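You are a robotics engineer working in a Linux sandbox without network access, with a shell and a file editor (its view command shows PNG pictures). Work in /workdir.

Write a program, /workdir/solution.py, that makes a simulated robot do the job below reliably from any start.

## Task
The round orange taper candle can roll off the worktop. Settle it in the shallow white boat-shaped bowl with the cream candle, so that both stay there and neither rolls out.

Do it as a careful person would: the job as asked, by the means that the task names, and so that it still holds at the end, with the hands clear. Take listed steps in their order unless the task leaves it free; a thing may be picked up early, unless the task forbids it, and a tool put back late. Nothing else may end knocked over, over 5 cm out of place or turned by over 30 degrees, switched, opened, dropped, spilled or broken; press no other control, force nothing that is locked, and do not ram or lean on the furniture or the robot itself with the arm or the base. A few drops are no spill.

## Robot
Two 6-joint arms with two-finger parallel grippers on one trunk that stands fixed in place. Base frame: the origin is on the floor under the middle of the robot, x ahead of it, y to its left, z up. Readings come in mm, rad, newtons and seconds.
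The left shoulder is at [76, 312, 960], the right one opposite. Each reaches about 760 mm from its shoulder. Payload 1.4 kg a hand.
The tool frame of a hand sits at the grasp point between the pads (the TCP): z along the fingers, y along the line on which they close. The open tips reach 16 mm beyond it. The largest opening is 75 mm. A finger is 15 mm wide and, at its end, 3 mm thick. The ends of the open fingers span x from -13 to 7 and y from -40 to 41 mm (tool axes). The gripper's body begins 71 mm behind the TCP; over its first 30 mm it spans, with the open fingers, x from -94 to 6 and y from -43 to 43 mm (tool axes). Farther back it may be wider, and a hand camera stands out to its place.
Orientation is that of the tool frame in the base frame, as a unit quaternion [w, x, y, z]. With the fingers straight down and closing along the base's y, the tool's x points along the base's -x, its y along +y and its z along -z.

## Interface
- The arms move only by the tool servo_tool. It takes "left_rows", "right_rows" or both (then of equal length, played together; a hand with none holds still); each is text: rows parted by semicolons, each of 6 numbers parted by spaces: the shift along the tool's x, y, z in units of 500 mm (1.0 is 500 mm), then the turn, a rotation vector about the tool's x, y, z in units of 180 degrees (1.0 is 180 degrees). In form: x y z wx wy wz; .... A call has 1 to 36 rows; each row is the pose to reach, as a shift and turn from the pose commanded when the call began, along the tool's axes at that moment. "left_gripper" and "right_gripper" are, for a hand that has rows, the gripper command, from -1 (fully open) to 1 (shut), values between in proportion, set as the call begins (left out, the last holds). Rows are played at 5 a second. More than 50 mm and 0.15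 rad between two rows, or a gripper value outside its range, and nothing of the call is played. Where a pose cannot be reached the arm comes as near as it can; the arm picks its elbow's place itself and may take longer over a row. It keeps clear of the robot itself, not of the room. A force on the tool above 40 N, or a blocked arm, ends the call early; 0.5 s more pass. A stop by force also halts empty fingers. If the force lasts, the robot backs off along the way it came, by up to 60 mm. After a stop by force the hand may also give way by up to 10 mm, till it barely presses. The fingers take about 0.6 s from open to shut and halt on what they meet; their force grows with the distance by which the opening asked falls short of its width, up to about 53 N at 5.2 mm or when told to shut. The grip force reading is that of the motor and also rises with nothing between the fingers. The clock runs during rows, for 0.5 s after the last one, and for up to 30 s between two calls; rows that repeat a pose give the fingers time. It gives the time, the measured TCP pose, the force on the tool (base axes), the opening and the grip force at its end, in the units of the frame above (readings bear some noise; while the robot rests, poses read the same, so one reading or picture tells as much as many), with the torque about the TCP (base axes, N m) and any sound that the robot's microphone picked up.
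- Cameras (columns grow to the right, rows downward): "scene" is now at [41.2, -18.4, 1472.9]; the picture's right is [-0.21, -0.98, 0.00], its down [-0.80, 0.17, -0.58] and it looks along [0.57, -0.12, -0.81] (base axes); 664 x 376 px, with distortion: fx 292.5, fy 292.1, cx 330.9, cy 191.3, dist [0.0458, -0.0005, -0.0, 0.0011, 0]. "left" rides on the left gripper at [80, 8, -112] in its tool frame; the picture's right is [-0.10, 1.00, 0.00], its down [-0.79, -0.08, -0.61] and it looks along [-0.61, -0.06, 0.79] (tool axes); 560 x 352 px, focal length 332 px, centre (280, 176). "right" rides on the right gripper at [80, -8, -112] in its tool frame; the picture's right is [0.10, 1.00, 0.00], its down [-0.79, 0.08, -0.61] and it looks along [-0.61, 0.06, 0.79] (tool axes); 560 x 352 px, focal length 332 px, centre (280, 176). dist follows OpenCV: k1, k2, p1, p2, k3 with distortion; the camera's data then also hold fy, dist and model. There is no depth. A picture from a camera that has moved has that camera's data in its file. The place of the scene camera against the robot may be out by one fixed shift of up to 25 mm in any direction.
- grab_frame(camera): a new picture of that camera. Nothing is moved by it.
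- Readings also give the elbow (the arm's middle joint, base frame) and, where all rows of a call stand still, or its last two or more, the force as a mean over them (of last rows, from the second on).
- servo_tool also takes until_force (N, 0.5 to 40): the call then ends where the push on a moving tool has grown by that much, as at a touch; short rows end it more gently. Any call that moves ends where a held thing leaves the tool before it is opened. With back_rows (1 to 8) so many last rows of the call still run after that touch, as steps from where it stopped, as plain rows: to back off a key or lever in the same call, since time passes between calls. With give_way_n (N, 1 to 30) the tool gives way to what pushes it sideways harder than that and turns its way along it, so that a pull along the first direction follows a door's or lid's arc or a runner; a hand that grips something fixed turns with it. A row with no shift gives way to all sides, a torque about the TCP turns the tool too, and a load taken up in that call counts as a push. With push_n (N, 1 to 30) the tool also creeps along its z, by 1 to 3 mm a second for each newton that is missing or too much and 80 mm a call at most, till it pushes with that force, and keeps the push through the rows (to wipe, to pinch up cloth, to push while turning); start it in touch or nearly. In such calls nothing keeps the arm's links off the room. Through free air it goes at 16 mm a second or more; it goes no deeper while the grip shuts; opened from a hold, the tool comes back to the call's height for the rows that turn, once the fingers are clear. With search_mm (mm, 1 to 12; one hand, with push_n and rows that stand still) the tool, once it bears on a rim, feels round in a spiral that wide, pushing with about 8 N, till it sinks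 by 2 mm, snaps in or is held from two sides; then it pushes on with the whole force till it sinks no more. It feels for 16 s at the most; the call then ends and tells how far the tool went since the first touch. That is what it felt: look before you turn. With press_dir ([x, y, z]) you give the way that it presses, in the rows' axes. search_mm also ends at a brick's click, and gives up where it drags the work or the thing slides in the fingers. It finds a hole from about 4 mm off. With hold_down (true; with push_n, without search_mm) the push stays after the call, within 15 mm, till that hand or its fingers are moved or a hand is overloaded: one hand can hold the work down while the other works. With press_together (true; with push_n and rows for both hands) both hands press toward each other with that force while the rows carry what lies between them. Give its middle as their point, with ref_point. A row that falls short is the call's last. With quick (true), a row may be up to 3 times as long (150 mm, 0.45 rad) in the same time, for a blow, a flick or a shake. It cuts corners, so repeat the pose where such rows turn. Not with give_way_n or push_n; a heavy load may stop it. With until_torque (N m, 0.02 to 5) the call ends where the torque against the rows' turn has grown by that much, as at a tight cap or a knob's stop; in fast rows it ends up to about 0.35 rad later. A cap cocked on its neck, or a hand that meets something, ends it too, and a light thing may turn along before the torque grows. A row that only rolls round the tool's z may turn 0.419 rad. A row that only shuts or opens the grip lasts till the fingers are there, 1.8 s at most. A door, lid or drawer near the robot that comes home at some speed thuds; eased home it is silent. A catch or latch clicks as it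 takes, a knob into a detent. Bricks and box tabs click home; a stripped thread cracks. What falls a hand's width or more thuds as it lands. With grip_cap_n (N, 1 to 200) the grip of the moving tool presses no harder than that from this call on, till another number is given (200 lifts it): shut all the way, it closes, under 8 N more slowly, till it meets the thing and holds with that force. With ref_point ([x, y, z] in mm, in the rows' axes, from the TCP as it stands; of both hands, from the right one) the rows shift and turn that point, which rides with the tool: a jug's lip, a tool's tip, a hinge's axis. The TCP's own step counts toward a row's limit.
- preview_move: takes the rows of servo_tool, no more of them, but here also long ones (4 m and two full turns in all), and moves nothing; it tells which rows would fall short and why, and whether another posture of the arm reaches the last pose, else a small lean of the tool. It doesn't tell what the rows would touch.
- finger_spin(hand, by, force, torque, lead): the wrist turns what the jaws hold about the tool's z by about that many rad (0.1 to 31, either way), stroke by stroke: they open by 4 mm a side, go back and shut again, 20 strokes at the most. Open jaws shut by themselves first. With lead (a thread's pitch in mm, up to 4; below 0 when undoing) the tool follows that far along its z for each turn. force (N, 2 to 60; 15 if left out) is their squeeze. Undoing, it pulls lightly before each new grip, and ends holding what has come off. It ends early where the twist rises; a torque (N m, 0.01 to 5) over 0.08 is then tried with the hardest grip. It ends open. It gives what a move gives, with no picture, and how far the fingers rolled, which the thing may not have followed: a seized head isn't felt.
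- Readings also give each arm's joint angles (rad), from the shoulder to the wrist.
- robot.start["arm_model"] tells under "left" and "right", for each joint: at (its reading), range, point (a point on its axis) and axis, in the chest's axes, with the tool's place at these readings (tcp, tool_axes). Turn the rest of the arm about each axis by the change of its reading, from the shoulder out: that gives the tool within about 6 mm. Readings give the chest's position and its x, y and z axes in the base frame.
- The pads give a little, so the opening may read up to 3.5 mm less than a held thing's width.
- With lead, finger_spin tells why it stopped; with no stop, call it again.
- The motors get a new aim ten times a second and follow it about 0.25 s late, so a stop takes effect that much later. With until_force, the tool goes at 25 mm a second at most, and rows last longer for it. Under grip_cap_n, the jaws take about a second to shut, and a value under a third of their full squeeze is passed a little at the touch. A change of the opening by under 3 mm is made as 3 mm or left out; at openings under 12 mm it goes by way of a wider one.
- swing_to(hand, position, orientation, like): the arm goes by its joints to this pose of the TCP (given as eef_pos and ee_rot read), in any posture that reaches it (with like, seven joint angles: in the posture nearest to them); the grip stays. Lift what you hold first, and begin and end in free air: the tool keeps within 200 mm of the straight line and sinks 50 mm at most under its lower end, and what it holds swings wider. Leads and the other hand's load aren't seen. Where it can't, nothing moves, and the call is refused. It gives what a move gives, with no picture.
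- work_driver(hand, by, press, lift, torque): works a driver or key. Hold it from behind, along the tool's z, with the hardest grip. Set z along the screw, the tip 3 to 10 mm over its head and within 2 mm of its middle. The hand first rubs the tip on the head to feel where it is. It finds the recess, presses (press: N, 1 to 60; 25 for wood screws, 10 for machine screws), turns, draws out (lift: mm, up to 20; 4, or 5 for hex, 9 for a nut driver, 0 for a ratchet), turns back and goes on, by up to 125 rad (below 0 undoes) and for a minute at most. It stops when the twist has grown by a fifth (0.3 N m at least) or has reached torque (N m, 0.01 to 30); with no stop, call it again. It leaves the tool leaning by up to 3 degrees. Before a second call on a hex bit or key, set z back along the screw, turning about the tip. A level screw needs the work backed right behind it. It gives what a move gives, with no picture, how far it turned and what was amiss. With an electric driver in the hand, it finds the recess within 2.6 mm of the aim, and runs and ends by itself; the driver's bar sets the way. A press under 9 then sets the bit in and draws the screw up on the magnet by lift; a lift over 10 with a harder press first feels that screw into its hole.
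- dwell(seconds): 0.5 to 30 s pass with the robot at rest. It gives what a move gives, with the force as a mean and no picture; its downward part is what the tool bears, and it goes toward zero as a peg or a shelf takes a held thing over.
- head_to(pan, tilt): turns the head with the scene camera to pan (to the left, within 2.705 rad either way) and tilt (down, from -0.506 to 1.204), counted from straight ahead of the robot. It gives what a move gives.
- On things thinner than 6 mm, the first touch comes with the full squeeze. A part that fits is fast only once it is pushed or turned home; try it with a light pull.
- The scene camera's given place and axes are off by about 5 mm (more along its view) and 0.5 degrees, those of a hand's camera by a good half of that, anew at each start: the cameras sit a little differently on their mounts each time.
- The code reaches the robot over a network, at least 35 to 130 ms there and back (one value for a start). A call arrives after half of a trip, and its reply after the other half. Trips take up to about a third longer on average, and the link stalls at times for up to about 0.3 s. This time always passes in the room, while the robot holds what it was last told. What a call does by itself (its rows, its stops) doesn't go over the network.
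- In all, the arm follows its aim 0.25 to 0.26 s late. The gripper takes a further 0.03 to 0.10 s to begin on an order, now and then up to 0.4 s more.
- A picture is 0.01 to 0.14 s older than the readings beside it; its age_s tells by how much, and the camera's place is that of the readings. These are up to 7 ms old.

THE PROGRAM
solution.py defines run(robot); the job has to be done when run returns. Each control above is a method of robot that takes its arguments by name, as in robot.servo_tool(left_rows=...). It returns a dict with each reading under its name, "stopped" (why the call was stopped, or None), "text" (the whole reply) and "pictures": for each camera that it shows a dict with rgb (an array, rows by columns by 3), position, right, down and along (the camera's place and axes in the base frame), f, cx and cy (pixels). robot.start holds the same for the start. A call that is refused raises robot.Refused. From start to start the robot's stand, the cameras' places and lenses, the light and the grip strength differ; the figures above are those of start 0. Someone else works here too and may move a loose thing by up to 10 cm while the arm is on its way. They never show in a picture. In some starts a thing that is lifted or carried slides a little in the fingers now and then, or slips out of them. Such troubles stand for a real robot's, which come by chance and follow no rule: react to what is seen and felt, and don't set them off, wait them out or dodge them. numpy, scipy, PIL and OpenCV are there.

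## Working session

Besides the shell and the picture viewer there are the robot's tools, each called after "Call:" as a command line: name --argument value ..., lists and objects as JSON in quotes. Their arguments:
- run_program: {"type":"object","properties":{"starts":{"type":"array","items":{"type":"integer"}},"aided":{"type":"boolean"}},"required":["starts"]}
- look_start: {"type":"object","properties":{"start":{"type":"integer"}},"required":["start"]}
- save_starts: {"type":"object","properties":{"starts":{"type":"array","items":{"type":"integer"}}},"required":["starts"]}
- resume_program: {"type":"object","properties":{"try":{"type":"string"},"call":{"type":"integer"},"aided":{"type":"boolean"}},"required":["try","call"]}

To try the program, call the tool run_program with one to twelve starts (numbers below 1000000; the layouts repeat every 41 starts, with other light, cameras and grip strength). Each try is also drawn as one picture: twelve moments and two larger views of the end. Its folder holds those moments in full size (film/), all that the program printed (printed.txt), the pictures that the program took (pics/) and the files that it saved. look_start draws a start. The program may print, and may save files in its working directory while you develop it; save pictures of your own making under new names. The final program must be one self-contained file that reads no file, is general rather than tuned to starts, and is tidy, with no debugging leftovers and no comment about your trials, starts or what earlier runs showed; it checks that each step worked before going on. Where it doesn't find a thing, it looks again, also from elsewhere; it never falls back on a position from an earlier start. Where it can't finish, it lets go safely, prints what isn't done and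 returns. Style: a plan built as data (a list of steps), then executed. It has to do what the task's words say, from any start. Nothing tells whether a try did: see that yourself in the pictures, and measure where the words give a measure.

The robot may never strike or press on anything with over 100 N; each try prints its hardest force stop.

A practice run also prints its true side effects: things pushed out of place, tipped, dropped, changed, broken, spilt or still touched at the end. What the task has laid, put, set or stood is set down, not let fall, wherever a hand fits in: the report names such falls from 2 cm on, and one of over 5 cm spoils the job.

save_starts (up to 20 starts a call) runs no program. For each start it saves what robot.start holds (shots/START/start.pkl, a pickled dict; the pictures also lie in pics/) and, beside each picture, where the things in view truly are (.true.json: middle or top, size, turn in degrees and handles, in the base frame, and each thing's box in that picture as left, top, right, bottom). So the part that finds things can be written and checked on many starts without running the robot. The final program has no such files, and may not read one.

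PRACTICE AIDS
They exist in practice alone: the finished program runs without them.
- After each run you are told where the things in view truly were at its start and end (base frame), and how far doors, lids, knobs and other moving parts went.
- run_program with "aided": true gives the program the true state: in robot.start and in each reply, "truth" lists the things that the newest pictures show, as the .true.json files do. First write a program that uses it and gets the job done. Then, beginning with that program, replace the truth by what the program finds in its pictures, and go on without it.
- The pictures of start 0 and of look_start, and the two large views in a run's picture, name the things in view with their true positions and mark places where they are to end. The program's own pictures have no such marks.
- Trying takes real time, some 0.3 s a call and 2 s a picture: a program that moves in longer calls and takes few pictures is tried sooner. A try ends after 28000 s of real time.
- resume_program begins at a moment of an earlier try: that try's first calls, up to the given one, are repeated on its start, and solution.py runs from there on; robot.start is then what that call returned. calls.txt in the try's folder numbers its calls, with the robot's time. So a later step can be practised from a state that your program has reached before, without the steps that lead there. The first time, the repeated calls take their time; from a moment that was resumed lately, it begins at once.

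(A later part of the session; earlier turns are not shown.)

```bash
cd /workdir/dev && cat p3_plan.py
```

```text
# ------------------------------------------------------------------ planning

APPROACH_GAP, RELEASE_GAP = 42.0, 32.0      # finger openings
HOVER = 60.0                                # back along the fingers, before and after a grip
HAND_ROOM, CANDLE_ROOM = 18.0, 2.5          # clearances wished for in the bowl
RELEASE_HEIGHT = 54.0                       # of the candle's middle in the bowl, just above where it rests
BALANCE_POINT = -15.0                       # along the candle
EDGE_MARGIN = 75.0                          # from a candle that is laid down to the worktop's edge
TOLERABLE = 10.0                            # the cost, in mm of clearance missed, up to which a pose will do

# A grip: place along the candle, and pitch of the fingers against it.
# A lay: middle, azimuth and slope of the candle, and the hand's roll about it.
GRIP_LOW, GRIP_HIGH = np.array([-85, 8 * DEG]), np.array([60, 40 * DEG])
GRIP_SPREAD, LAY_SPREAD = np.array([10, 3 * DEG]), np.array([5, 5, 2, 4 * DEG, 2 * DEG, 5 * DEG])
LAY_LIMIT = np.array([np.inf] * 4 + [20 * DEG, 60 * DEG])
LYING_ROLL = 12 * DEG


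def tool_for(line, roll, hold):
    """The tool poses that bring the held candle to these lines."""
    values = line_values(*line)
    rot = (euler("ZYX", values[..., 3], -values[..., 4], roll)
           @ inverse(euler("ZYX", hold[..., 3], -hold[..., 4], np.pi)))
    return line[0] - rotate(rot, hold[..., :3]), rot


def between(low, high, count):
    return RNG.uniform(low, high, (count, len(low)))


def around(centre, spread, count):
    return centre + RNG.normal(size=(count, len(centre))) * spread * np.linspace(0, 2, count)[:, None]


def stretch(q):
    """The cost of an arm that is nearly straight."""
    return 15 * short(q[:, 2], 0.75) + 60 * short(q[:, 2], 0.6)


def least(clearances, *ignored):
    return np.min([value for name, value in clearances.items() if name not in ignored], 0)


class Planner:
    """Searches poses and routes for reach and clearance, in the room as the belief has it."""

    def __init__(self, belief):
        self.belief, self.bowl_distance = belief, BowlField()
        self.mounts = {}
        for side in SIDES:
            data, tool = belief.reading["pictures"][side], belief.hand(side)
            self.mounts[side] = (into(tool, np.array([data["position"]]))[0, 0],
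                                 tool[1][0].T @ np.array([data[key] for key in ("right", "down", "along")]).T)
        self.head = np.array(belief.reading["pictures"]["scene"]["position"])

    def links(self, side, q):
        return self.belief.chains[side].true_links(np.atleast_2d(q), self.belief[side])

    def solve(self, side, at, tool, seed=None):
        return self.belief.chains[side].solve(at, tool, self.belief[side], seed)

    def shifted(self, side, q, shift):
        """The joints that shift the tool from where these joints put it."""
        at, tool = self.links(side, q)[:2]
        return self.solve(side, at + shift, tool, q)[0][0]

    def arm(self, side, q, gap, every=1):
        """Centres and radii of spheres round the hand and arm; the small ones may be thinned out."""
        at, tool, *joints = self.links(side, q)
        hand = np.concatenate(list(hand_parts(gap).values()))
        hand = hand[(np.arange(len(hand)) % every == 0) | (hand[:, 3] > 20) | (hand[:, 2] == FINGER[0][0])]
        return np.concatenate([out_of((at, tool), hand[:, :3]), arm_centres(*joints)], 1), np.r_[hand[:, 3], ARM_RADII]

    def clearances(self, side, centres, radii):
        """By obstacle, the least clearance of each set of spheres. Whatever stands farther back on the
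        worktop than the bowl's middle is not looked at, and is avoided as a whole."""
        belief = self.belief
        worktop, bowl = belief.frame("worktop"), belief.frame("bowl")
        x, y, z = np.moveaxis(into(worktop, centres), -1, 0)
        in_bowl = into(bowl, centres)
        beside_bowl = (np.linalg.norm(in_bowl[..., :2] / BOWL_RADII, axis=-1) - 1) * BOWL_RADII[1]
        other = SIDES[side == "right"]
        at, tool, joints, _ = (part[0] for part in self.links(other, belief.joints(other)))
        distances = {
            "worktop": corner_distance(-x, z),
            "cabinet": corner_distance(-x, y),
            "back": corner_distance(into(worktop, bowl[0])[0, 0, 0] + 45 - x, 15 - beside_bowl),
            "bowl": self.bowl_distance(in_bowl) - BOWL_WALL / 2,
            "other forearm": rod_distance(centres, joints[2], joints[3], [55]),
            "other hand": rod_distance(centres, joints[3], at, [60, 75, 45]),
            "other camera": rod_distance(centres, joints[5], at + tool @ self.mounts[other][0], [40])}
        for thing in belief.known & ({"cream"} if belief.holder else {"cream", "candle"}):
            distances[thing] = rod_distance(centres, *candle_spine(*belief.line(thing))[0, [0, -1]], CANDLE_R)
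        return {name: (distance - radii).min(-1) for name, distance in distances.items()}

    def clear_above(self, side, centres, radii, rises):
        """The clearances of spheres that also have to pass through these heights above."""
        return self.clearances(side, np.concatenate([centres + rise * UP for rise in rises], 1),
                               np.tile(radii, len(rises)))

    # Costs are in mm of clearance missed.

    def rate_lying(self, side, line, roll, hold):
        """Joints and cost of the hand at a candle on the worktop."""
        at, tool = tool_for(line, roll, hold)
        q, miss = self.solve(side, at, tool)
        miss_above = self.solve(side, at - HOVER * tool[..., 2], tool, q)[1]
        centres, radii = self.arm(side, q, APPROACH_GAP, 3)
        room = self.clearances(side, centres, radii)
        return q, (2 * miss + 0.5 * miss_above + stretch(q) + 3 * short(room["worktop"], 0)
                   + short(least(room, "worktop", "candle", "back"), 22) + 0.2 * short(room["back"], 0))

    def rate_in_bowl(self, side, lays, hold):
        """Joints and cost of the hand that holds the candle at these lays in the bowl's frame."""
        line = carried(self.belief.frame("bowl"), line_of(lays))
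        q, miss = self.solve(side, *tool_for(line, lays[:, 5], hold))
        room = least(self.clear_above(side, *self.arm(side, q, RELEASE_GAP), (0, 20)), "candle")
        return q, 2 * miss + stretch(q) + short(room, HAND_ROOM) + self.rate_lay(side, lays)

    def rate_lay(self, side, lays):
        spine = candle_spine(*line_of(lays))
        share, wall, rim = bowl_section(spine)
        outside = (short(spine[..., 2], wall) + short(rim - 10, spine[..., 2]) + 100 * short(0.95, share)).max(1)
        room = self.clear_above(side, out_of(self.belief.frame("bowl"), spine), CANDLE_R, (0, 15, 30, 45, 60))
        return (3 * short(np.minimum(room["bowl"], room["cream"]), CANDLE_ROOM) + 3 * outside
                + 0.1 * lays[:, 2] - 0.1 * RELEASE_HEIGHT + 0.7 * short(RELEASE_HEIGHT, lays[:, 2]))

    def fitting_lays(self, side, count):
        lays = between([-40, -45, 35, -np.pi, -12 * DEG, -50 * DEG], [40, 45, 66, np.pi, 12 * DEG, 50 * DEG], 5 * count)
        return lays[np.argsort(self.rate_lay(side, lays))[:count]]

    def plan_bowl(self, side, from_where_it_lies):
        """The best hold and lay for setting the candle into the bowl, and their cost."""
        line = self.belief.line("candle")
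        low, high = np.r_[-LAY_LIMIT, GRIP_LOW, -LYING_ROLL], np.r_[LAY_LIMIT, GRIP_HIGH, LYING_ROLL]
        spread = np.r_[LAY_SPREAD, GRIP_SPREAD, 3 * DEG]

        def search(flip, crowd, rounds):
            def cost(v):
                hold = hold_for(v[:, 6:8], flip)
                total = self.rate_in_bowl(side, v[:, :6], hold)[1] + 0.02 * np.abs(v[:, 6] - BALANCE_POINT)
                return total + (self.rate_lying(side, line, v[:, 8], hold)[1] if from_where_it_lies else 0)
            best, value = evolve(cost, crowd, spread, rounds, low, high)
            return value, flip, best

        lays = self.fitting_lays(side, 2400)
        crowd = np.c_[lays, between(low[6:], high[6:], len(lays))]
        forward = carried(self.belief.frame("bowl"), line_of(lays))[1] @ [1, 0.4, 0] < 0
        families = [search(flip, crowd[(forward == (flip > 0)) & (np.abs(crowd[:, 6] - along) < 24)], 7)
                    for flip in (1, -1) for along in (-60, -12, 36)]
        value, flip, best = min((search(flip, around(best, spread, 200), 18)
                                 for _, flip, best in sorted(families, key=lambda result: result[0])[:3]),
                                key=lambda result: result[0])
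        return hold_for(best[None, 6:8], flip)[0], best[:6], value

    def goal_in_bowl(self, side, lay):
        """For the candle as it is held now: the joints, the lay and its cost, beginning near the given lay."""
        hold = self.belief["candle"]

        def cost(v):
            return self.rate_in_bowl(side, v, hold)[1] + 0.05 * np.abs((v - lay) / LAY_SPREAD).sum(1)
        best, value = evolve(cost, around(lay, LAY_SPREAD, 300), LAY_SPREAD / 2, 10, -LAY_LIMIT, LAY_LIMIT)
        return self.rate_in_bowl(side, best[None], hold)[0][0], best, value

    def goal_lying(self, side, line, hold):
        """The joints for a hold at a candle on the worktop, and their cost."""
        rolls = np.linspace(-LYING_ROLL, LYING_ROLL, 25)
        q, cost = self.rate_lying(side, line, rolls, hold)
        best = np.argmin(cost + 5 * np.abs(rolls))
        return q[best], cost[best]

    def lying_line(self, spots):
        """From rows of place and azimuth in the worktop's frame."""
        values = np.c_[spots[:, :2], np.full(len(spots), LYING_HEIGHT), spots[:, 2], np.full(len(spots), LYING_SLOPE)]
        return carried(self.belief.frame("worktop"), line_of(values))

    def plan_spot(self, uses):
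        """A safe spot on the worktop, near the candle, that suits each use (side, hold); and its cost."""
        here = into(self.belief.frame("worktop"), self.belief.line("candle")[0])[0, 0, :2]

        def cost(v):
            line = self.lying_line(v)
            room = least(self.clear_above("right", candle_spine(*line), CANDLE_R, (0, 45, 90)), "worktop", "candle",
                         "other hand", "other camera", "other forearm")
            total = short(room, 30) + 100 * short(np.abs(np.cos(v[:, 2])), 0.93) + 0.01 * np.hypot(*(v[:, :2] - here).T)
            for side, hold in uses:
                q, misfit = self.rate_lying(side, line, 0 * total, hold)
                total = total + misfit + 10 * short(q[:, 2], 1.0)
            return total
        low, high = np.array([EDGE_MARGIN, 100, -2 * np.pi]), np.array([250, 800, 2 * np.pi])
        return evolve(cost, between(low, high, 2500), np.array([8, 8, 4 * DEG]), 12, low, high)

    def plan_shift(self, side, spot):
        """The best hold for bringing the candle from where it is to a spot on the worktop, and its cost."""
        lines = self.belief.line("candle"), self.lying_line(spot[None])
        low, high = np.r_[GRIP_LOW, -LYING_ROLL, -LYING_ROLL], np.r_[GRIP_HIGH + [30, 0], LYING_ROLL, LYING_ROLL]
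        results = []
        for flip in (1, -1):
            def cost(v):
                hold = hold_for(v[:, :2], flip)
                return (sum(self.rate_lying(side, line, roll, hold)[1] for line, roll in zip(lines, v[:, 2:].T))
                        + 0.03 * np.abs(v[:, 0] - BALANCE_POINT))
            best, value = evolve(cost, between(low, high, 600), np.r_[GRIP_SPREAD, 3 * DEG, 3 * DEG], 8, low, high)
            results.append((hold_for(best[None, :2], flip)[0], value))
        return min(results, key=lambda result: result[1])

    def plan_view(self, side, target, unlike=()):
        """Joints from which the hand's camera has the target in the part of its picture that the fingers
        leave free, from above, without hiding it from the head."""
        chain, now = self.belief.chains[side], self.belief.joints(side)
        sight = rotate(self.mounts[side][1], unit(np.array([0, -0.27, 1])))

        def cost(q):
            at, tool = self.links(side, q)[:2]
            ray = target - at - rotate(tool, self.mounts[side][0])
            centres, radii = self.arm(side, q, FULL_OPENING, 6)
            hiding = (rod_distance(centres, self.head, target, [0, 150]) - radii).min(1)
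            return (300 * np.linalg.norm(unit(ray) - rotate(tool, sight), axis=1)
                    + 0.15 * np.abs(np.linalg.norm(ray, axis=1) - 360) + 100 * short(-unit(ray)[:, 2], 0.65)
                    + 2 * short(least(self.clearances(side, centres, radii)), 70) + 0.6 * short(hiding, 0)
                    + 3 * np.abs(q - now).sum(1) + sum(40 * short(np.abs(q - old).max(1), 1.0) for old in unlike))
        low, high = np.maximum(chain.low, [-0.3, -0.6, 0, -0.5, 0.6, -1.7]), np.minimum(chain.high, [1.3, 1, 2.3, 2, 2.5, 1.7])
        return evolve(cost, between(low, high, 3000), np.full(6, 0.1), 16, low, high)[0]

    def room_along(self, side, paths, gap):
        """The clearance of the arm and of what it holds, at each point of a stack of joint paths."""
        q = paths.reshape(-1, 6)
        centres, radii = self.arm(side, q, gap, 6)
        if self.belief.holder == side:
            spine = candle_spine(*carried(self.links(side, q)[:2], line_of(self.belief["candle"])))
            centres, radii = np.concatenate([centres, spine[:, ::-2], spine[:, :1]], 1), np.r_[radii, CANDLE_R[::-2], 10]
        return least(self.clearances(side, centres, radii)).reshape(paths.shape[:-1])

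    def plan_step_back(self, side, distance):
        """Joints a short way back along the fingers, or as near to that way as is clear."""
        start = self.belief.joints(side)
        at, tool = self.links(side, start)[:2]
        leans = np.r_[np.zeros((1, 3)), between([-0.4, -0.4, 0], [0.4, 0.4, 1.2], 150)]
        q, miss = self.solve(side, at + distance * unit(leans - tool[0, :, 2]), np.tile(tool, (len(leans), 1, 1)), start)
        room = self.room_along(side, np.linspace(np.tile(start, (len(q), 1)), q, 6, axis=1), self.belief.gap(side))
        return q[np.argmin((short(room, 20) ** 2).mean(1) / 10 + 0.2 * miss + np.linalg.norm(leans, axis=1))]

    def plan_route(self, side, goal, gap, margin):
        """Joint waypoints to the goal that keep the margin where they can, or None if there is no way."""
        chain, start = self.belief.chains[side], self.belief.joints(side)

        def paths(vias, count=7):
            corners = [np.tile(start, (len(vias), 1)), vias[:, :6], vias[:, 6:], np.tile(goal, (len(vias), 1))]
            return np.concatenate([np.linspace(a, b, count, endpoint=False, axis=1)
                                   for a, b in zip(corners, corners[1:])] + [corners[-1][:, None]], 1)

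        def cost(vias):
            path = paths(vias)
            steps = np.linalg.norm(np.diff(path, axis=1) * [500, 500, 400, 220, 200, 120], axis=2)
            tight = (short(self.room_along(side, path, gap), margin) / margin) ** 3
            return (steps * (1 + 6 * (tight[:, 1:] + tight[:, :-1])) + steps ** 2 / 200).sum(1)

        best = np.r_[(2 * start + goal) / 3, (start + 2 * goal) / 3]
        room = self.room_along(side, paths(best[None], 14), gap)[0]
        needed = min(room[0], room[-1], 0.5 * margin)
        if room.min() < margin:
            ends = np.tile([start, goal], (60, 1))
            at, tool = self.links(side, ends)[:2]
            raised = self.solve(side, at + between([-50, -20, 0], [10, 20, 130], len(at)), tool, ends)[0]
            crowd = np.r_[best[None], raised.reshape(-1, 12)]
            best = evolve(cost, crowd, np.full(12, 0.06), 12, np.tile(chain.low, 2), np.tile(chain.high, 2))[0]
            room = self.room_along(side, paths(best[None], 14), gap)[0]
        return paths(best[None], 30)[0] if room.min() > needed - 3 else None
```

```bash
cd /workdir/dev && cat p4_job.py; cat p5_debug.py; cat build.sh ed.py replay.py
```

```text
# ------------------------------------------------------------------ the job

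BRISK, CAREFUL, SLOW = 26.0, 14.0, 5.0      # mm a row
ROWS_PER_CALL, ROUNDS = 34, 24
HELD_GAPS = (7.0, 24.0)
JOINT_LAG = np.array([0.13, 0.5, 0.2, 0.2, 0.2, 0.2]) * DEG     # friction holds a joint back by at least this
SETTLED = np.array([2.0, 1.2])              # across and in height
LIGHT_PUSH = 8.0                            # how far the aim may lie beyond what the hand touches
HEAD_SWEEP = [(-0.2, 0.85), (0.25, 0.95), (-0.6, 0.9), (0.6, 0.95)]


class Setback(Exception):
    """A step did not work out, so that the job has to be looked at afresh."""


def gripper_for(gap):
    return 1 - 2 * gap / FULL_OPENING


def path_lengths(at, tool):
    """The way covered up to each pose, with turns counted at a hand's length."""
    turns = Rotation.from_matrix(tool[1:] @ inverse(tool[:-1])).magnitude()
    return np.r_[0, np.cumsum(np.maximum(np.linalg.norm(np.diff(at, axis=0), axis=1), 220 * turns) + 1e-6)]


class Job:
    def __init__(self, robot):
        self.robot = robot
        self.belief = Belief(robot.start)
        self.planner = Planner(self.belief)
        self.rest = {side: self.belief.joints(side) for side in SIDES}
        self.lead = {side: np.zeros(6) for side in SIDES}       # of each joint's aim, against its friction
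        self.calibrated = set()     # arms whose errors have been measured
        self.low_hand = None        # a hand that is down among the things
        self.surveyed = False       # whether the belief shows the things as they are now

    # Moving

    def send(self, side, path, **options):
        """One call that takes the tool through the poses of these joints."""
        belief = self.belief
        chain, start = belief.chains[side], belief.joints(side)
        leads = [self.lead[side]]
        for step in np.diff(np.r_[start[None], path], axis=0):
            leads.append(np.clip(leads[-1] + 10 * step, -JOINT_LAG, JOINT_LAG))
        self.lead[side] = leads[-1]
        at, tool = chain.links(np.r_[start[None], path] + leads - leads[0])[:2]
        rows = np.c_[(at[1:] - at[0]) @ tool[0] / 500, Rotation.from_matrix(tool[0].T @ tool[1:]).as_rotvec() / np.pi]
        text = "; ".join(" ".join(f"{value:.5f}" for value in row) for row in rows)
        belief.reading = self.robot.servo_tool(**{side + "_rows": text}, **options)
        belief.loosen(side, ARM_DRIFT * np.sqrt(np.abs(belief.joints(side) - start).max()))
        if belief.reading["stopped"]:
            self.set_fingers(side, None)
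        self.check_hold()
        if belief.reading["stopped"]:
            raise Setback(f"the {side} arm was stopped: {belief.reading['stopped']}")

    def check_hold(self):
        belief = self.belief
        if belief.holder and not HELD_GAPS[0] < belief.gap(belief.holder) < HELD_GAPS[1]:
            belief.let_go(FREE_CANDLE_DOUBT)
            belief.known.discard("candle")
            raise Setback("the candle is not in the fingers")

    def set_fingers(self, side, gap):
        """Open or shut to this gap (None: as last told), and give the fingers time."""
        order = {} if gap is None else {side + "_gripper": gripper_for(gap)}
        self.belief.reading = self.robot.servo_tool(**{side + "_rows": "; ".join(["0 0 0 0 0 0"] * 5)}, **order)

    def follow(self, side, path, pace, stop_short=0.0):
        """Along a joint path, up to the given way before its end."""
        lengths = path_lengths(*self.belief.chains[side].links(path)[:2])
        way = lengths[-1] - stop_short
        if way > 0:
            marks = np.linspace(0, way, int(way / pace) + 2)[1:]
            rows = np.stack([np.interp(marks, lengths, column) for column in path.T], 1)
            for part in np.array_split(rows, len(rows) // ROWS_PER_CALL + 1):
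                self.send(side, np.r_[part, part[-1:], part[-1:]])

    def glide(self, side, goal):
        self.follow(side, np.linspace(self.belief.joints(side), goal, 12), SLOW)

    def settle(self, side, goal):
        """Make up for the arm's sag with the shoulder alone, so that no other joint sticks and slips.
        What does not yield to a light push is left as it is."""
        target, lost_way = self.planner.links(side, goal)[0][0], 0
        for _ in range(5):
            q = self.belief.joints(side)
            at, _, points, axes = (part[0] for part in self.planner.links(side, q))
            effect = np.cross(axes[:2], at - points[:2])
            levers = np.linalg.norm(effect, axis=1)
            miss = effect @ (target - at) / levers
            miss[np.abs(miss) < SETTLED] = 0
            if not miss.any() or lost_way > LIGHT_PUSH:
                return
            q[:2] += miss / levers
            self.send(side, np.array([q] * 3))
            lost_way += np.abs((q - self.belief.joints(side))[:2] * levers).max()

    def descend(self, side, goal):
        """Straight to joints nearby, coming to rest from above."""
        self.glide(side, self.planner.shifted(side, goal, 4 * UP))
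        self.settle(side, goal)

    def back_off(self, side, distance):
        """Up a little, so that the hand does not dip as it sets off, then back along the fingers."""
        self.settle(side, self.planner.shifted(side, self.belief.joints(side), 5 * UP))
        self.glide(side, self.planner.plan_step_back(side, distance))

    def travel(self, side, goal, margin, pace, stop_short=0.0):
        for _ in range(3):
            route = self.planner.plan_route(side, goal, self.belief.gap(side), margin)
            if route is not None:
                return self.follow(side, route, pace, stop_short)
        raise Setback(f"no clear way for the {side} arm")

    # Looking

    def look(self, *cameras):
        """Refine the belief with a picture from each camera; gives the things that they confirm."""
        self.belief.allow_for_nudges()
        seen = set()
        for camera in cameras:
            data = self.robot.grab_frame(camera=camera)["pictures"][camera]
            seen |= absorb(Picture(camera, data, self.belief))
        return seen

    def look_for_candle(self, side):
        """A lying candle has to show in the hand's camera; for a held one the head's will do."""
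        for _ in range(2):
            from_head, from_hand = self.look("scene"), self.look(side)
            if "candle" in from_hand or "candle" in from_head and self.belief.holder:
                return from_head | from_hand
            self.set_fingers(side, None)
            self.check_hold()
        raise Setback("the candle is not to be seen")

    def view(self, side, target, unlike=()):
        """Take the hand's camera to where it overlooks the target, and look."""
        self.travel(side, self.planner.plan_view(side, target, unlike), 50, BRISK)
        return self.look("scene", side)

    def bowl_middle(self):
        return self.belief.frame("bowl")[0][0] + 0.7 * BOWL_HEIGHT * UP

    def bowl_side(self):
        """The arm whose shoulder is nearer to the bowl."""
        return min(SIDES, key=lambda side: np.linalg.norm(self.belief.chains[side].points[1] - self.bowl_middle()))

    def in_bowl(self, thing):
        """Whether a candle's weight and lower end lie well within the bowl."""
        spine = into(self.belief.frame("bowl"), candle_spine(*self.belief.line(thing)))[0]
        points = np.array([spine[np.argmin(np.abs(CANDLE_X - BALANCE_POINT))], spine[np.argmin(spine[:, 2])]])
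        share, _, rim = bowl_section(points)
        return bool((share < 0.85).all() and (points[:, 2] < rim - [0, 20]).all())

    # Steps

    def survey(self):
        """Find all the things: with the head as it is, then turned, then with a hand's camera."""
        belief = self.belief
        seen = self.look("scene", *(side for side in SIDES if side in self.calibrated))
        for pan, tilt in HEAD_SWEEP + HEAD_SWEEP[:1]:
            if seen.issuperset(THINGS[:3]) and "worktop" in belief.known:
                break
            belief.reading = self.robot.head_to(pan=pan, tilt=tilt)
            belief.loosen("scene", DOUBT["scene"] * [0.15, 0.15, 0.15, 1, 1, 1])
            seen |= self.look("scene")
        if belief.known.issuperset({"bowl", "worktop"}):
            side, views = self.bowl_side(), []
            for shift in (0, 250, 0):
                if seen.issuperset(THINGS[:3]):
                    break
                views.append(belief.joints(side))
                seen |= self.view(side, self.bowl_middle() + rotate(belief.frame("worktop")[1][0], np.array([-shift / 2, shift, 0])), views)
        lost = [thing for thing in THINGS if thing not in (belief.known if thing == "worktop" else seen)]
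        if lost:
            raise Setback("not found: " + ", ".join(lost))
        self.surveyed = True

    def calibrate(self, side):
        """Measure the arm's errors by looking at the bowl with its camera."""
        tried = []
        for _ in range(3):
            self.travel(side, self.planner.plan_view(side, self.bowl_middle(), tried), 50, BRISK)
            self.look("scene")
            if "bowl" in self.look(side):
                return self.calibrated.add(side)
            tried.append(self.belief.joints(side))
        raise Setback(f"the {side} hand's camera does not find the bowl")

    def reach(self, side, hold):
        """Bring the open fingers round the candle, looking on the way down."""
        belief, planner = self.belief, self.planner

        def pose(back):
            goal, cost = planner.goal_lying(side, belief.line("candle"), hold)
            if cost > 2 * TOLERABLE:
                raise Setback("the candle has moved out of the way of this grip")
            return planner.shifted(side, goal, -back * planner.links(side, goal)[1][0, :, 2])

        def error():
            """Of the fingers against the candle: along it, across, in height, and the turn at 100 mm."""
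            middle, axis = (part[0] for part in carried(undone(belief.hand(side)), belief.line("candle")))
            wished, along = line_of(hold)
            miss = middle - wished + axis * ((FINGER_CORNER - middle) @ axis) - along * ((FINGER_CORNER - wished) @ along)
            return np.abs([(middle - wished) @ along, miss[1], miss @ np.cross(along, [0, 1, 0]), 100 * axis[1]])

        self.set_fingers(side, APPROACH_GAP)
        self.low_hand = side
        self.travel(side, pose(HOVER), 40, BRISK)
        self.look_for_candle(side)
        if (error() > [HOVER + 10, 20, HOVER + 20, 20]).any():
            raise Setback("the candle has moved")
        for move, back in ((self.descend, 25), (self.descend, 0), (self.settle, 0), (self.settle, 0)):
            move(side, pose(back))
            self.look_for_candle(side)
            if (error() < [8, 3, 1.8, 6]).all():
                return
            if (error() > [back + 25, 9, back + 10, 20]).any():
                break
        if (error() > [12, 7, 3, 10]).any():
            raise Setback("the fingers are not round the candle")

    def grip(self, side):
        self.set_fingers(side, 0)
        self.belief.take(side)
        self.check_hold()

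    def lift(self, side):
        self.back_off(side, 25)
        self.look_for_candle(side)

    def lower_into_bowl(self, side, lay):
        """Carry the candle to just above where it will rest, looking on the way."""
        belief, planner = self.belief, self.planner
        for stop_short in (110, 35, 0, 0, 0):
            goal, lay, cost = planner.goal_in_bowl(side, lay)
            if cost > 1.5 * TOLERABLE:
                raise Setback("as the candle is held now, the hand has no room in the bowl")
            if stop_short:
                self.travel(side, goal, 28, CAREFUL, stop_short)
            else:
                self.travel(side, planner.shifted(side, goal, 4 * UP), 10, SLOW)
                self.settle(side, goal)
            if "bowl" not in self.look_for_candle(side):
                raise Setback("the bowl is not to be seen")
            height = belief.line("candle")[0][0, 2] - belief["height"][0]
            if not stop_short and self.in_bowl("candle") and height < max(lay[2], RELEASE_HEIGHT) + 3:
                return
        raise Setback("the candle did not get down into the bowl")

    def lower_onto_worktop(self, side, spot):
        belief, planner = self.belief, self.planner
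        line = planner.lying_line(spot[None])
        for stop_short in (20, 0, 0):
            goal, cost = planner.goal_lying(side, line, belief["candle"])
            self.travel(side, planner.shifted(side, goal, 4 * UP), 15, CAREFUL if stop_short else SLOW, stop_short)
            if not stop_short:
                self.settle(side, goal)
            self.look_for_candle(side)
            if not stop_short and belief.line("candle")[0][0, 2] < line[0][0, 2] + 3:
                return
        raise Setback("the candle did not get down onto the worktop")

    def open_up(self, side):
        self.set_fingers(side, max(RELEASE_GAP, self.belief.gap(side)))
        if self.belief.gap(side) < RELEASE_GAP - 5:
            raise Setback("the fingers did not open")

    def release(self, side):
        self.open_up(side)
        self.belief.let_go(FREE_CANDLE_DOUBT)
        self.surveyed = False

    def withdraw(self, side):
        self.back_off(side, HOVER)
        self.low_hand = None

    def stand_by(self, side):
        """The arm that serves the bowl overlooks it; the other goes back to where it was."""
        goal = self.planner.plan_view(side, self.bowl_middle()) if side == self.bowl_side() else self.rest[side]
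        self.travel(side, goal, 45, BRISK)

    def stays_at_rest(self):
        """Whether both candles lie in the bowl, and still lie so a while later."""
        def spines():
            return np.array([candle_spine(*self.belief.line(thing))[0] for thing in ("candle", "cream")])
        before = spines()
        self.belief.reading = self.robot.dwell(seconds=3)
        seen = self.look("scene", self.bowl_side())
        return (seen.issuperset({"candle", "cream"}) and np.linalg.norm(spines() - before, axis=-1).max() < 8
                and self.in_bowl("candle") and self.in_bowl("cream"))

    # Plans

    def picking(self, side, hold):
        return [(self.reach, side, hold), (self.grip, side), (self.lift, side)]

    def leaving(self, side):
        return [(self.release, side), (self.withdraw, side), (self.stand_by, side), (self.survey,)]

    def plan(self):
        """The next steps, as a list of (action, arguments...); empty when the job is done."""
        belief, planner = self.belief, self.planner
        if belief.holder:
            return self.plan_for_held_candle(belief.holder)
        if self.low_hand:
            side = self.low_hand
            return [(self.open_up, side), (self.withdraw, side), (self.stand_by, side), (self.survey,)]
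        if not self.surveyed:
            return [(self.survey,)]
        side = self.bowl_side()
        if side not in self.calibrated:
            return [(self.calibrate, side)]
        if self.in_bowl("candle"):
            return [] if self.stays_at_rest() else [(self.survey,)]
        hold, lay, cost = planner.plan_bowl(side, True)
        if cost < TOLERABLE:
            return self.picking(side, hold) + [(self.lower_into_bowl, side, lay)] + self.leaving(side)

        # The grip that suits the bowl is out of reach where the candle lies: shift the candle first.
        hold, _, cost = planner.plan_bowl(side, False)
        spot = planner.plan_spot([(side, hold)])[0]
        shifts = {mover: planner.plan_shift(mover, spot) for mover in SIDES}
        mover = min(SIDES, key=lambda name: shifts[name][1] + 4 * (name != side))
        if max(cost, shifts[mover][1]) > 1.5 * TOLERABLE:
            raise Setback("the candle or the bowl is out of reach")
        if mover not in self.calibrated:
            return [(self.calibrate, mover)]
        return self.picking(mover, shifts[mover][0]) + [(self.lower_onto_worktop, mover, spot)] + self.leaving(mover)

    def plan_for_held_candle(self, side):
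        """Into the bowl if that is in sight and the hold allows it, else back onto the worktop."""
        if "bowl" in self.look("scene", side):
            lays = self.planner.fitting_lays(side, 1500)
            lay = lays[np.argmin(self.planner.rate_in_bowl(side, lays, self.belief["candle"])[1])]
            for _ in range(3):
                _, lay, cost = self.planner.goal_in_bowl(side, lay)
            if cost < TOLERABLE:
                return [(self.lower_into_bowl, side, lay)] + self.leaving(side)
        return self.laying_down(side) + self.leaving(side)

    def laying_down(self, side):
        return [(self.lower_onto_worktop, side, self.planner.plan_spot([(side, self.belief["candle"])])[0])]

    def plan_to_give_up(self):
        """The steps that leave the hands empty and clear."""
        side = self.low_hand
        if self.belief.holder:
            return self.laying_down(side) + [(self.release, side), (self.withdraw, side)]
        return [(self.open_up, side), (self.withdraw, side)] if side else []


def execute(job, plan, rounds):
    """Plan and carry out the steps, afresh after each setback. Gives None once the plan is empty,
    else the last trouble."""
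    trouble = "too many steps"
    for _ in range(rounds):
        try:
            steps = plan()
            if not steps:
                return None
            for action, *arguments in steps:
                action(*arguments)
        except (Setback, job.robot.Refused) as setback:
            job.surveyed, trouble = False, str(setback)
            print("Setback:", trouble)
    return trouble


def run(robot):
    job = Job(robot)
    trouble = execute(job, job.plan, ROUNDS)
    if trouble is None:
        print("Done: both candles lie at rest in the bowl.")
        return
    print(f"Not done: the orange candle is not known to rest in the bowl with the cream one ({trouble}).")
    if execute(job, job.plan_to_give_up, 5):
        print("Not done: the hand found no safe way to let go and move clear.")


# ---- DEBUG
import pickle as _pk, time as _tm, copy as _cp, traceback as _tb
np.set_printoptions(precision=1, suppress=True, linewidth=250)
_LOG = []
_d = lambda v, k: np.r_[v[:k], np.degrees(v[k:])]
_absorb, _run = absorb, run
_T = {}
def absorb(p):
    b = p.belief; pre = (b.mean.copy(), b.cov.copy(), set(b.known), b.holder)
    seen = _absorb(p)
    _LOG.append(dict(camera=p.camera, data=p.data, reading={k: v for k, v in b.reading.items() if k != 'pictures'}, pre=pre, post=(b.mean.copy(), b.cov.copy(), set(b.known), b.holder), truth=_T.get('t')))
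    sup = ' '.join('%s%s:%d/%.2f' % (t[:2], '' if t in seen else '!', *Outline(p, t, b.mean).support(b.mean)) for t in THINGS if t in b.known)
    m, a = (x[0] for x in b.line('candle')); rel = line_values(*(x[0] for x in carried(undone(b.frame('bowl')), b.line('candle'))))
    tr = ''
    if _T.get('t'):
        th = _T['t']['things'] if isinstance(_T['t'], dict) else _T['t']
        tr = ' TRUE ' + ' '.join(str([round(v) for v in t['centre']]) + '%d/%d' % (t['yaw'], t['tilt']) for t in th if 'candle' in t['name'] or 'bowl' in t['name'])
    print('   #%d %s t=%.0f' % (len(_LOG) - 1, p.camera, b.reading['t']), sup, 'h', b['height'], 'bowl', _d(b['bowl'], 2), 'cand', _d(line_values(m, a), 3), 'inbowl', _d(rel, 3), ('hold %s' % _d(b['candle'], 3)) if b.holder else '', tr)
    return seen
def _wrap(cls, name, show):
    f = getattr(cls, name)
    def g(self, *a, **k):
        t = _tm.process_time()
        if show is None: print(name, *[_d(x, 3) if isinstance(x, np.ndarray) and len(x) > 3 else x for x in a])
        r = f(self, *a, **k)
        if show: print('   ', name, show(self, a, r), '(%.1fs)' % (_tm.process_time() - t))
        return r
    setattr(cls, name, g)
for _n in 'survey calibrate reach grip lift lower_into_bowl lower_onto_worktop release open_up withdraw stand_by stays_at_rest'.split(): _wrap(Job, _n, None)
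_wrap(Planner, 'plan_bowl', lambda s, a, r: (a, _d(r[0], 3), _d(r[1], 3), round(r[2], 1), 'J', np.degrees(s.belief[a[0]][:6])))
_wrap(Planner, 'goal_in_bowl', lambda s, a, r: (np.degrees(r[0]), _d(r[1], 3), round(r[2], 1)))
_wrap(Planner, 'goal_lying', lambda s, a, r: (np.degrees(r[0]), round(r[1], 1)))
_wrap(Planner, 'plan_spot', lambda s, a, r: (_d(r[0], 2), round(r[1], 1)))
_wrap(Planner, 'plan_shift', lambda s, a, r: (a[0], _d(r[0], 3), round(r[1], 1)))
_wrap(Planner, 'plan_route', lambda s, a, r: None if r is None else s.room_along(a[0], r[None, ::6], a[2])[0].round())
_wrap(Job, 'send', lambda s, a, r: (len(a[1]), 'err', np.diff(s.planner.links(a[0], np.array([a[1][-1], s.belief.joints(a[0])]))[0], axis=0)[0], 'F', s.belief.reading[a[0] + '_wrist_force'], 'gap', s.belief.gap(a[0])))
_wrap(Job, 'set_fingers', lambda s, a, r: (a, s.belief.gap(a[0]), s.belief.reading[a[0] + '_finger_force']))
class _Proxy:
    def __init__(s, r): s._r = r
    def __getattr__(s, n): return getattr(s._r, n)
    def grab_frame(s, **k):
        r = s._r.grab_frame(**k); _T['t'] = r.get('truth'); return r
def run(robot):
    try: _run(_Proxy(robot))
    except Exception: _tb.print_exc(); print(_tb.format_exc())
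    finally: _pk.dump((robot.start, _LOG), open('log.pkl', 'wb'))
cd /workdir/dev; cat p1_model.py p2_see.py p3_plan.py p4_job.py > S.py; cp S.py ../solution.py; [ "$1" = debug ] && cat p5_debug.py >> ../solution.py; python -c "import sys; sys.path.insert(0,'..'); import solution" ; wc -l S.py; rm -rf ../__pycache__
def sub(f,a,b):
    s=open(f).read(); assert s.count(a)==1,(f,a,s.count(a)); open(f,'w').write(s.replace(a,b))
def between(f,a,b,new):
    s=open(f).read(); i=s.index(a); j=s.index(b,i); open(f,'w').write(s[:i]+new+s[j:])
import sys,pickle,glob,numpy as np
open('S.py','w').write(''.join(open(f).read() for f in ('p1_model.py','p2_see.py','p3_plan.py','p4_job.py')))
import S,dbg
np.set_printoptions(precision=1,suppress=True,linewidth=220)
d=lambda v,k:np.r_[v[:k],np.degrees(v[k:])]
run=glob.glob('../runs/'+sys.argv[1])[0]
st,log=pickle.load(open(run+'/log.pkl','rb'))[:2]
ims=[]
for j in eval(sys.argv[2]):
    e=log[j]; b=S.Belief(st); b.reading=e['reading']; b.mean,b.cov,b.known,b.holder=e['pre']
    pic=S.Picture(e['camera'],e['data'],b); pre=d(b['candle'],3); seen=S.absorb(pic)
    print(j,e['camera'],' '.join('%s%s:%d/%.2f' % (t[:2], '' if t in seen else '!', *S.Outline(pic, t, b.mean).support(b.mean)) for t in S.THINGS if t in b.known),pre,'->',d(b['candle'],3),b['height'],d(b['bowl'],2))
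    ims.append(dbg.overlay(S,pic,float(sys.argv[3]) if len(sys.argv)>3 else 1.1))
dbg.sheet(ims[:12],int(sys.argv[4]) if len(sys.argv)>4 else 3,'../pics/z.png')
```

```bash
cd /workdir/dev && ls ../runs; cat ../runs/008_start5/printed.txt | cut -c1-260 | head -120
```

```text
003_start1
004_start0
005_start1
006_start1
007_start1
007_start2
007_start5
008_start0
008_start11
008_start2
008_start5
survey
   #0 scene t=0 bo:80/0.94 ca:64/0.98 cr:64/0.98 wo:40/0.97 h [925.9] bowl [ 647.9 -159.5   52.8] cand [ 481.8   92.3  934.5 -179.    -1.4] inbowl [100.  284.6   8.6 128.3  -1.4]   TRUE [475, 99, 929]-90/92 [635, -158, 967]-128/0 [584, -180, 986]-85/66
calibrate right
    plan_route [ 4. 14. 24. 35. 44. 51. 53. 46. 44. 59. 60. 61. 62. 64. 67. 70.] (1.3s)
    send (20, 'err', array([-0.9,  0.8, -0.2]), 'F', [1.7, -0.9, -1.0], 'gap', 75.0) (0.0s)
   #1 scene t=13 bo:61/0.95 ca:64/0.97 cr:64/0.98 wo:40/1.00 h [925.9] bowl [ 648.  -159.3   52.8] cand [ 481.8   92.6  934.5 -179.    -1.4] inbowl [100.3 284.6   8.6 128.2  -1.4]   TRUE [475, 99, 929]-90/92 [635, -158, 967]-128/0 [584, -180, 986]-85/66
   #2 right t=13 bo:62/0.97 ca:38/1.00 cr:64/0.89 wo!:10/0.90 h [931.7] bowl [ 634.3 -160.2   51.9] cand [ 473.7   92.6  940.5 -178.9   -1.4] inbowl [100.  282.4   8.7 129.1  -1.4]   TRUE [475, 99, 929]-90/92 [635, -158, 967]-128/0 [584, -180, 986]-85/66
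    plan_bowl (('right', True), array([ 28.7,   0. , -13.7,   0. , -40. ]), array([  9.3, -17.6,  53.3, 188.4,   0.8,  33.6]), np.float64(0.5), 'J', array([ 0.1,  0.2,  0.2,  0.6, -1. , -3.7])) (11.8s)
reach right [ 28.7   0.  -13.7   0.  -40. ]
    set_fingers (('right', 42.0), 41.9, 0.1) (0.0s)
    goal_lying (array([ 46. ,  52.1,  41.9,  49.9, 115.2,  43.1]), np.float64(0.3)) (0.0s)
    plan_route [42. 38. 39. 46. 61. 79. 79. 79. 79. 79. 79. 79. 79. 70. 48. 35.] (1.3s)
    send (19, 'err', array([ 1.4, -1.7, -0.5]), 'F', [-2.0, -3.0, -0.7], 'gap', 41.9) (0.0s)
   #3 scene t=35 bo:65/0.98 ca!:7/0.57 cr:64/0.97 wo:32/0.75 h [931.5] bowl [ 634.4 -160.3   52. ] cand [ 473.8   93.   940.2 -179.    -1.4] inbowl [100.8 282.4   8.7 129.   -1.4]   TRUE [475, 99, 929]-90/92 [635, -158, 967]-128/0 [584, -180, 986]-85/66
   #4 right t=35 bo:21/0.90 ca:39/1.00 cr!:0/0.00 wo!:0/0.00 h [925.8] bowl [ 633.5 -158.1   52.7] cand [ 466.5   97.1  934.4 -179.3   -1.4] inbowl [101.7 287.6   8.5 128.   -1.4]   TRUE [475, 99, 929]-90/92 [635, -158, 967]-128/0 [584, -180, 986]-85/66
    goal_lying (array([ 47.6,  51.6,  44.3,  48.6, 116.6,  44.8]), np.float64(0.0)) (0.0s)
    send (9, 'err', array([0.7, 0.9, 4.9]), 'F', [0.1, -0.7, 1.9], 'gap', 41.9) (0.0s)
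    send (3, 'err', array([ 0.2,  0.5, -5.5]), 'F', [-2.7, -3.7, -1.1], 'gap', 41.9) (0.0s)
    send (3, 'err', array([ 0.6, -0. , -0.9]), 'F', [-4.7, -6.7, -3.2], 'gap', 41.9) (0.0s)
   #5 scene t=43 bo:80/0.97 ca!:8/1.00 cr:64/0.95 wo:32/0.97 h [925.9] bowl [ 633.4 -158.3   52.6] cand [ 466.6   97.1  934.4 -179.3   -1.4] inbowl [101.5 287.6   8.5 128.1  -1.4]   TRUE [475, 99, 929]-90/92 [635, -158, 967]-128/0 [584, -180, 986]-85/66
   #6 right t=43 bo!:16/0.38 ca:44/1.00 cr!:0/0.00 wo!:0/0.00 h [925.9] bowl [ 633.5 -158.1   52.6] cand [ 467.2   98.   934.5 -179.4   -1.4] inbowl [102.5 287.6   8.6 128.   -1.4]   TRUE [475, 99, 929]-90/92 [635, -158, 967]-128/0 [584, -180, 986]-85/66
    goal_lying (array([ 47.6,  52. ,  43.4,  49.1, 116.7,  44.9]), np.float64(0.0)) (0.0s)
    send (7, 'err', array([-0.9, -1.6,  2.9]), 'F', [-5.5, -6.4, -1.3], 'gap', 41.9) (0.0s)
    send (3, 'err', array([ 1.4,  1.5, -1.2]), 'F', [-5.5, -4.8, -1.1], 'gap', 41.9) (0.0s)
   #7 scene t=47 bo:80/0.97 ca!:7/0.86 cr:64/0.98 wo:33/0.97 h [925.9] bowl [ 633.5 -158.3   52.6] cand [ 467.3   97.9  934.5 -179.4   -1.4] inbowl [102.4 287.7   8.6 128.   -1.4]   TRUE [475, 99, 929]-90/92 [635, -158, 967]-128/0 [584, -180, 986]-85/66
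   #8 right t=47 bo!:13/0.38 ca:47/0.89 cr!:0/0.00 wo!:0/0.00 h [925.8] bowl [ 633.3 -158.6   52.6] cand [ 467.9   96.1  934.3 -179.7   -1.3] inbowl [101.7 286.2   8.5 127.7  -1.3]   TRUE [475, 99, 929]-90/92 [635, -158, 967]-128/0 [584, -180, 986]-85/66
grip right
    set_fingers (('right', 0), 18.0, 54.1) (0.0s)
lift right
    send (8, 'err', array([-1.9, -1.5, -3.9]), 'F', [-4.7, -5.6, -1.5], 'gap', 18.0) (0.0s)
   #9 scene t=54 bo:80/0.95 ca!:6/1.00 cr:64/0.98 wo:34/0.97 h [925.9] bowl [ 633.2 -158.7   52.5] cand [ 461.    98.2  955.3 -179.4   -0.5] inbowl [ 98.9 293.   29.4 128.1  -0.5] hold [ 29.1   0.  -14.4   0.  -40. ]  TRUE [471, 99, 949]-90/91 [635, -158, 967]
   #10 right t=54 bo!:18/0.28 ca:26/1.00 cr!:0/0.00 wo!:0/0.00 h [926.1] bowl [ 633.1 -158.6   52.5] cand [ 461.3   98.4  954.6 -179.6   -0.5] inbowl [ 99.1 292.8  28.5 127.9  -0.5] hold [ 29.4   0.1 -13.7   0.2 -40. ]  TRUE [471, 99, 949]-90/91 [635, -158, 96
lower_into_bowl right [  9.3 -17.6  53.3 188.4   0.8  33.6]
    goal_in_bowl (array([ 16.9,  41.9,  60.2,  26.7,  83.2, -49.4]), array([  9. , -18.3,  52.4, 188.4,   0.8,  34. ]), np.float64(-0.1)) (0.6s)
    plan_route [19. 35. 51. 67. 54. 41. 27. 25. 27. 32. 48. 43. 33. 27. 16.  2.] (1.5s)
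    send (29, 'err', array([-4.3,  0.4, -5.5]), 'F', [-0.9, 1.0, 0.1], 'gap', 18.0) (0.0s)
   #11 scene t=65 bo:38/0.89 ca:26/1.00 cr:64/0.98 wo:28/1.00 h [926.2] bowl [ 632.9 -159.8   52.2] cand [ 615.  -163.8 1076.1 -124.6    0.3] inbowl [ -14.2   11.7  149.9 -176.8    0.3] hold [ 24.2   0.   -9.7   0.  -39.6]  TRUE [616, -159, 1076]-34/89 [635, -
   #12 right t=65 bo:26/0.88 ca:26/0.92 cr!:0/0.00 wo!:0/0.00 h [926.2] bowl [ 633.  -159.8   52.2] cand [ 614.1 -163.4 1077.  -124.9    0.4] inbowl [ -14.4   12.7  150.8 -177.     0.4] hold [ 23.9   0.1 -10.3   0.3 -40. ]  TRUE [616, -159, 1076]-34/89 [635, -
    goal_in_bowl (array([ 16.2,  48.4,  43.9,  42.9,  83.8, -44.7]), array([  6.5, -12.5,  55.9, 184.7,   4. ,  26.9]), np.float64(2.0)) (0.6s)
    plan_route [41. 41. 41. 41. 40. 39. 34. 30. 27. 24. 20. 17. 14. 10.  6.  2.] (1.6s)
    send (8, 'err', array([ 1.4, -0.6,  6.7]), 'F', [-6.0, -0.9, -1.7], 'gap', 18.0) (0.0s)
   #13 scene t=71 bo:38/0.89 ca:25/1.00 cr:59/1.00 wo:27/1.00 h [926.3] bowl [ 633.3 -159.4   52.1] cand [ 645.7 -172.5 1018.8 -124.3    1.4] inbowl [  -2.7  -17.8   92.5 -176.4    1.4] hold [ 24.4   0.2  -9.9   0.4 -39.1]  TRUE [647, -168, 1017]-31/87 [635, -
   #14 right t=71 bo:25/0.96 ca:30/0.87 cr!:12/0.75 wo!:0/0.00 h [926.5] bowl [ 633.5 -159.5   52.1] cand [ 663.4 -144.1 1019.8 -125.9    5.9] inbowl [  30.5  -14.1   93.3 -177.9    5.9] hold [ -2.9   0.4   9.3  -0.8 -43.6]  TRUE [647, -168, 1017]-31/87 [635, 
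    goal_in_bowl (array([  9.8,  46.1,  44.9,  50.9,  74.6, -58.2]), array([ -8.4, -25.6,  55.3, 193.7,  11.4,  25.7]), np.float64(21.4)) (0.6s)
Setback: as the candle is held now, the hand has no room in the bowl
   #15 scene t=71 bo:38/0.89 ca:28/1.00 cr:53/1.00 wo:27/1.00 h [926.5] bowl [ 633.5 -159.4   52.1] cand [ 651.1 -171.4 1013.4 -125.     3. ] inbowl [   1.3  -21.2   86.9 -177.1    3. ] hold [ 25.3  -0.1  -2.2   0.2 -40.7]  TRUE [647, -168, 1017]-31/87 [635, -
   #16 right t=71 bo:25/0.92 ca:27/0.89 cr!:14/0.64 wo!:0/0.00 h [925.8] bowl [ 634.5 -159.4   52.1] cand [ 647.9 -170.5 1016.4 -124.6    2.1] inbowl [  -0.5  -17.4   90.6 -176.7    2.1] hold [ 23.4   1.   -5.7   0.4 -39.7]  TRUE [647, -168, 1017]-31/87 [635, 
    goal_in_bowl (array([ 16.2,  47.7,  43.8,  45.6,  82.9, -53. ]), array([   4. ,  -11.6,   58.4, -168.8,    7.8,   29.8]), np.float64(3.8)) (0.7s)
    goal_in_bowl (array([ 16.4,  48.1,  43.4,  45.3,  83.9, -49.8]), array([   4.2,  -10.9,   57. , -171.6,    6.9,   28.9]), np.float64(2.5)) (0.6s)
lower_into_bowl right [   4.2  -10.9   57.  -171.6    6.9   28.9]
    goal_in_bowl (array([ 16.5,  48.1,  43.5,  44.9,  84.7, -49. ]), array([   4.2,  -11.3,   56.9, -172.6,    6.7,   29. ]), np.float64(2.4)) (0.6s)
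    plan_route [24. 24. 23. 23. 23. 22. 22. 21. 21. 20. 19. 16. 13. 10.  6.  2.] (1.6s)
   #17 scene t=71 bo:38/0.89 ca:26/1.00 cr:53/1.00 wo:27/1.00 h [925.8] bowl [ 634.6 -159.3   52.1] cand [ 647.4 -171.2 1016.5 -124.7    2.3] inbowl [  -1.5  -17.5   90.7 -176.8    2.3] hold [ 24.    1.   -6.2   0.4 -40. ]  TRUE [647, -168, 1017]-31/87 [635, -
   #18 right t=71 bo:24/0.92 ca:28/0.86 cr!:16/0.56 wo!:0/0.00 h [925.7] bowl [ 634.6 -159.2   52.1] cand [ 647.8 -171.  1016.4 -124.7    2.1] inbowl [  -1.2  -17.6   90.6 -176.7    2.1] hold [ 23.8   0.9  -5.9   0.5 -39.8]  TRUE [648, -168, 1017]-31/87 [635, 
    goal_in_bowl (array([ 16.5,  48.2,  43.5,  44.4,  85. , -48.4]), array([   4.5,  -12.2,   56.8, -173.3,    6.4,   29. ]), np.float64(2.2)) (0.7s)
    plan_route [24. 24. 24. 23. 22. 22. 21. 20. 19. 18. 16. 14. 11.  8.  5.  2.] (1.7s)
    send (3, 'err', array([-0.2,  0.5, -2.5]), 'F', [-4.4, -0.8, -1.0], 'gap', 18.0) (0.0s)
   #19 scene t=86 bo:38/0.89 ca:30/0.97 cr:48/1.00 wo:27/1.00 h [925.7] bowl [ 634.6 -159.1   52.1] cand [ 645.7 -172.5 1009.7 -124.7    3.3] inbowl [  -3.8  -17.    83.9 -176.8    3.3] hold [ 24.7   0.8  -6.9   0.5 -40. ]  TRUE [646, -169, 1010]-30/86 [635, -
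   #20 right t=86 bo:23/0.91 ca:28/0.82 cr:18/0.94 wo!:0/0.00 h [925.7] bowl [ 634.5 -159.4   52. ] cand [ 645.6 -172.2 1009.8 -124.7    3. ] inbowl [  -3.3  -16.6   84.1 -176.7    3. ] hold [ 25.    0.8  -7.1   0.6 -39.5]  TRUE [646, -169, 1010]-30/86 [635, -
    goal_in_bowl (array([ 16.3,  48.4,  43.7,  43.2,  84.9, -46.8]), array([   5. ,  -14.8,   55.6, -174.6,    5.1,   28.7]), np.float64(1.4)) (0.7s)
    plan_route [22. 22. 21. 20. 19. 18. 17. 15. 14. 13. 12. 10.  9.  7.  6.  5.] (1.7s)
    send (8, 'err', array([ 1.7, -1.2,  4.8]), 'F', [-5.6, -1.1, -2.5], 'gap', 18.0) (0.0s)
    send (3, 'err', array([-0.2,  0.5,  2.8]), 'F', [-13.2, -4.6, -3.3], 'gap', 18.0) (0.0s)
    send (3, 'err', array([-0.2,  0.5,  2.3]), 'F', [-13.5, -4.4, -2.9], 'gap', 18.0) (0.0s)
    send (3, 'err', array([ 0.3, -0.8,  2.7]), 'F', [0.8, -0.4, 3.2], 'gap', 18.0) (0.0s)
    send (3, 'err', array([-0.2, -0.1, -0. ]), 'F', [-9.2, -2.2, -1.0], 'gap', 18.0) (0.0s)
   #21 scene t=98 bo:36/0.94 ca:24/1.00 cr:22/1.00 wo:26/1.00 h [925.8] bowl [ 634.1 -159.6   52. ] cand [ 651.3 -166.   982.4 -122.5    5.2] inbowl [   5.5  -17.5   56.6 -174.5    5.2] hold [ 25.1   0.6  -7.8   0.7 -39.3]  TRUE [653, -165, 983]-27/86 [635, -1
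   #22 right t=98 bo:17/0.76 ca:27/0.93 cr:22/0.82 wo!:0/0.00 h [925.8] bowl [ 634.6 -158.9   52. ] cand [ 652.  -164.7  982.6 -122.2    4.4] inbowl [   6.2  -17.3   56.8 -174.2    4.4] hold [ 23.6   0.5  -6.8   0.8 -38.6]  TRUE [653, -165, 983]-27/86 [635, -1
release right
    set_fingers (('right', 32.0), 31.9, 0.1) (0.0s)
withdraw right
    send (15, 'err', array([  2.7,   2.5, -10.7]), 'F', [3.6, -0.5, 0.0], 'gap', 31.9) (0.0s)
stand_by right
    plan_route [34. 45. 50. 53. 58. 65. 72. 60. 48. 38. 42. 42. 45. 52. 60. 70.] (1.5s)
    send (16, 'err', array([-2.5,  2.8,  5.2]), 'F', [0.4, 0.7, 0.8], 'gap', 31.9) (0.0s)
survey
   #23 scene t=110 bo:62/0.97 ca:64/1.00 cr:43/0.98 wo:43/1.00 h [925.8] bowl [ 635.8 -158.1   52. ] cand [ 649.6 -167.8  977.9 -126.1    3.3] inbowl [   0.8  -16.8   52.1 -178.1    3.3]   TRUE [655, -169, 972]-32/91 [635, -158, 967]-128/0 [584, -180, 986]-85/
   #24 right t=110 bo:53/0.98 ca:60/1.00 cr:47/0.77 wo:17/0.94 h [925.8] bowl [ 635.2 -157.1   52.2] cand [ 652.4 -170.1  974.3 -121.8    0. ] inbowl [   0.2  -21.6   48.5 -174.     0. ]   TRUE [655, -169, 972]-32/91 [635, -158, 967]-128/0 [584, -180, 986]-85/
stays_at_rest
   #25 scene t=115 bo:62/0.95 ca:61/1.00 cr:43/0.93 wo:43/1.00 h [925.8] bowl [ 635.2 -157.    52.1] cand [ 652.  -170.8  973.9 -121.9   -0.1] inbowl [  -0.5  -21.6   48.2 -174.    -0.1]   TRUE [655, -169, 972]-32/91 [635, -158, 967]-128/0 [584, -180, 986]-85/
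   #26 right t=115 bo:52/0.98 ca:60/1.00 cr:48/0.81 wo:17/0.94 h [925.9] bowl [ 635.3 -157.    52.1] cand [ 652.4 -170.6  974.  -121.6   -0.4] inbowl [  -0.2  -21.8   48.1 -173.6   -0.4]   TRUE [655, -169, 972]-32/91 [635, -158, 967]-128/0 [584, -180, 986]-85/
Done: both candles lie at rest in the bowl.
```

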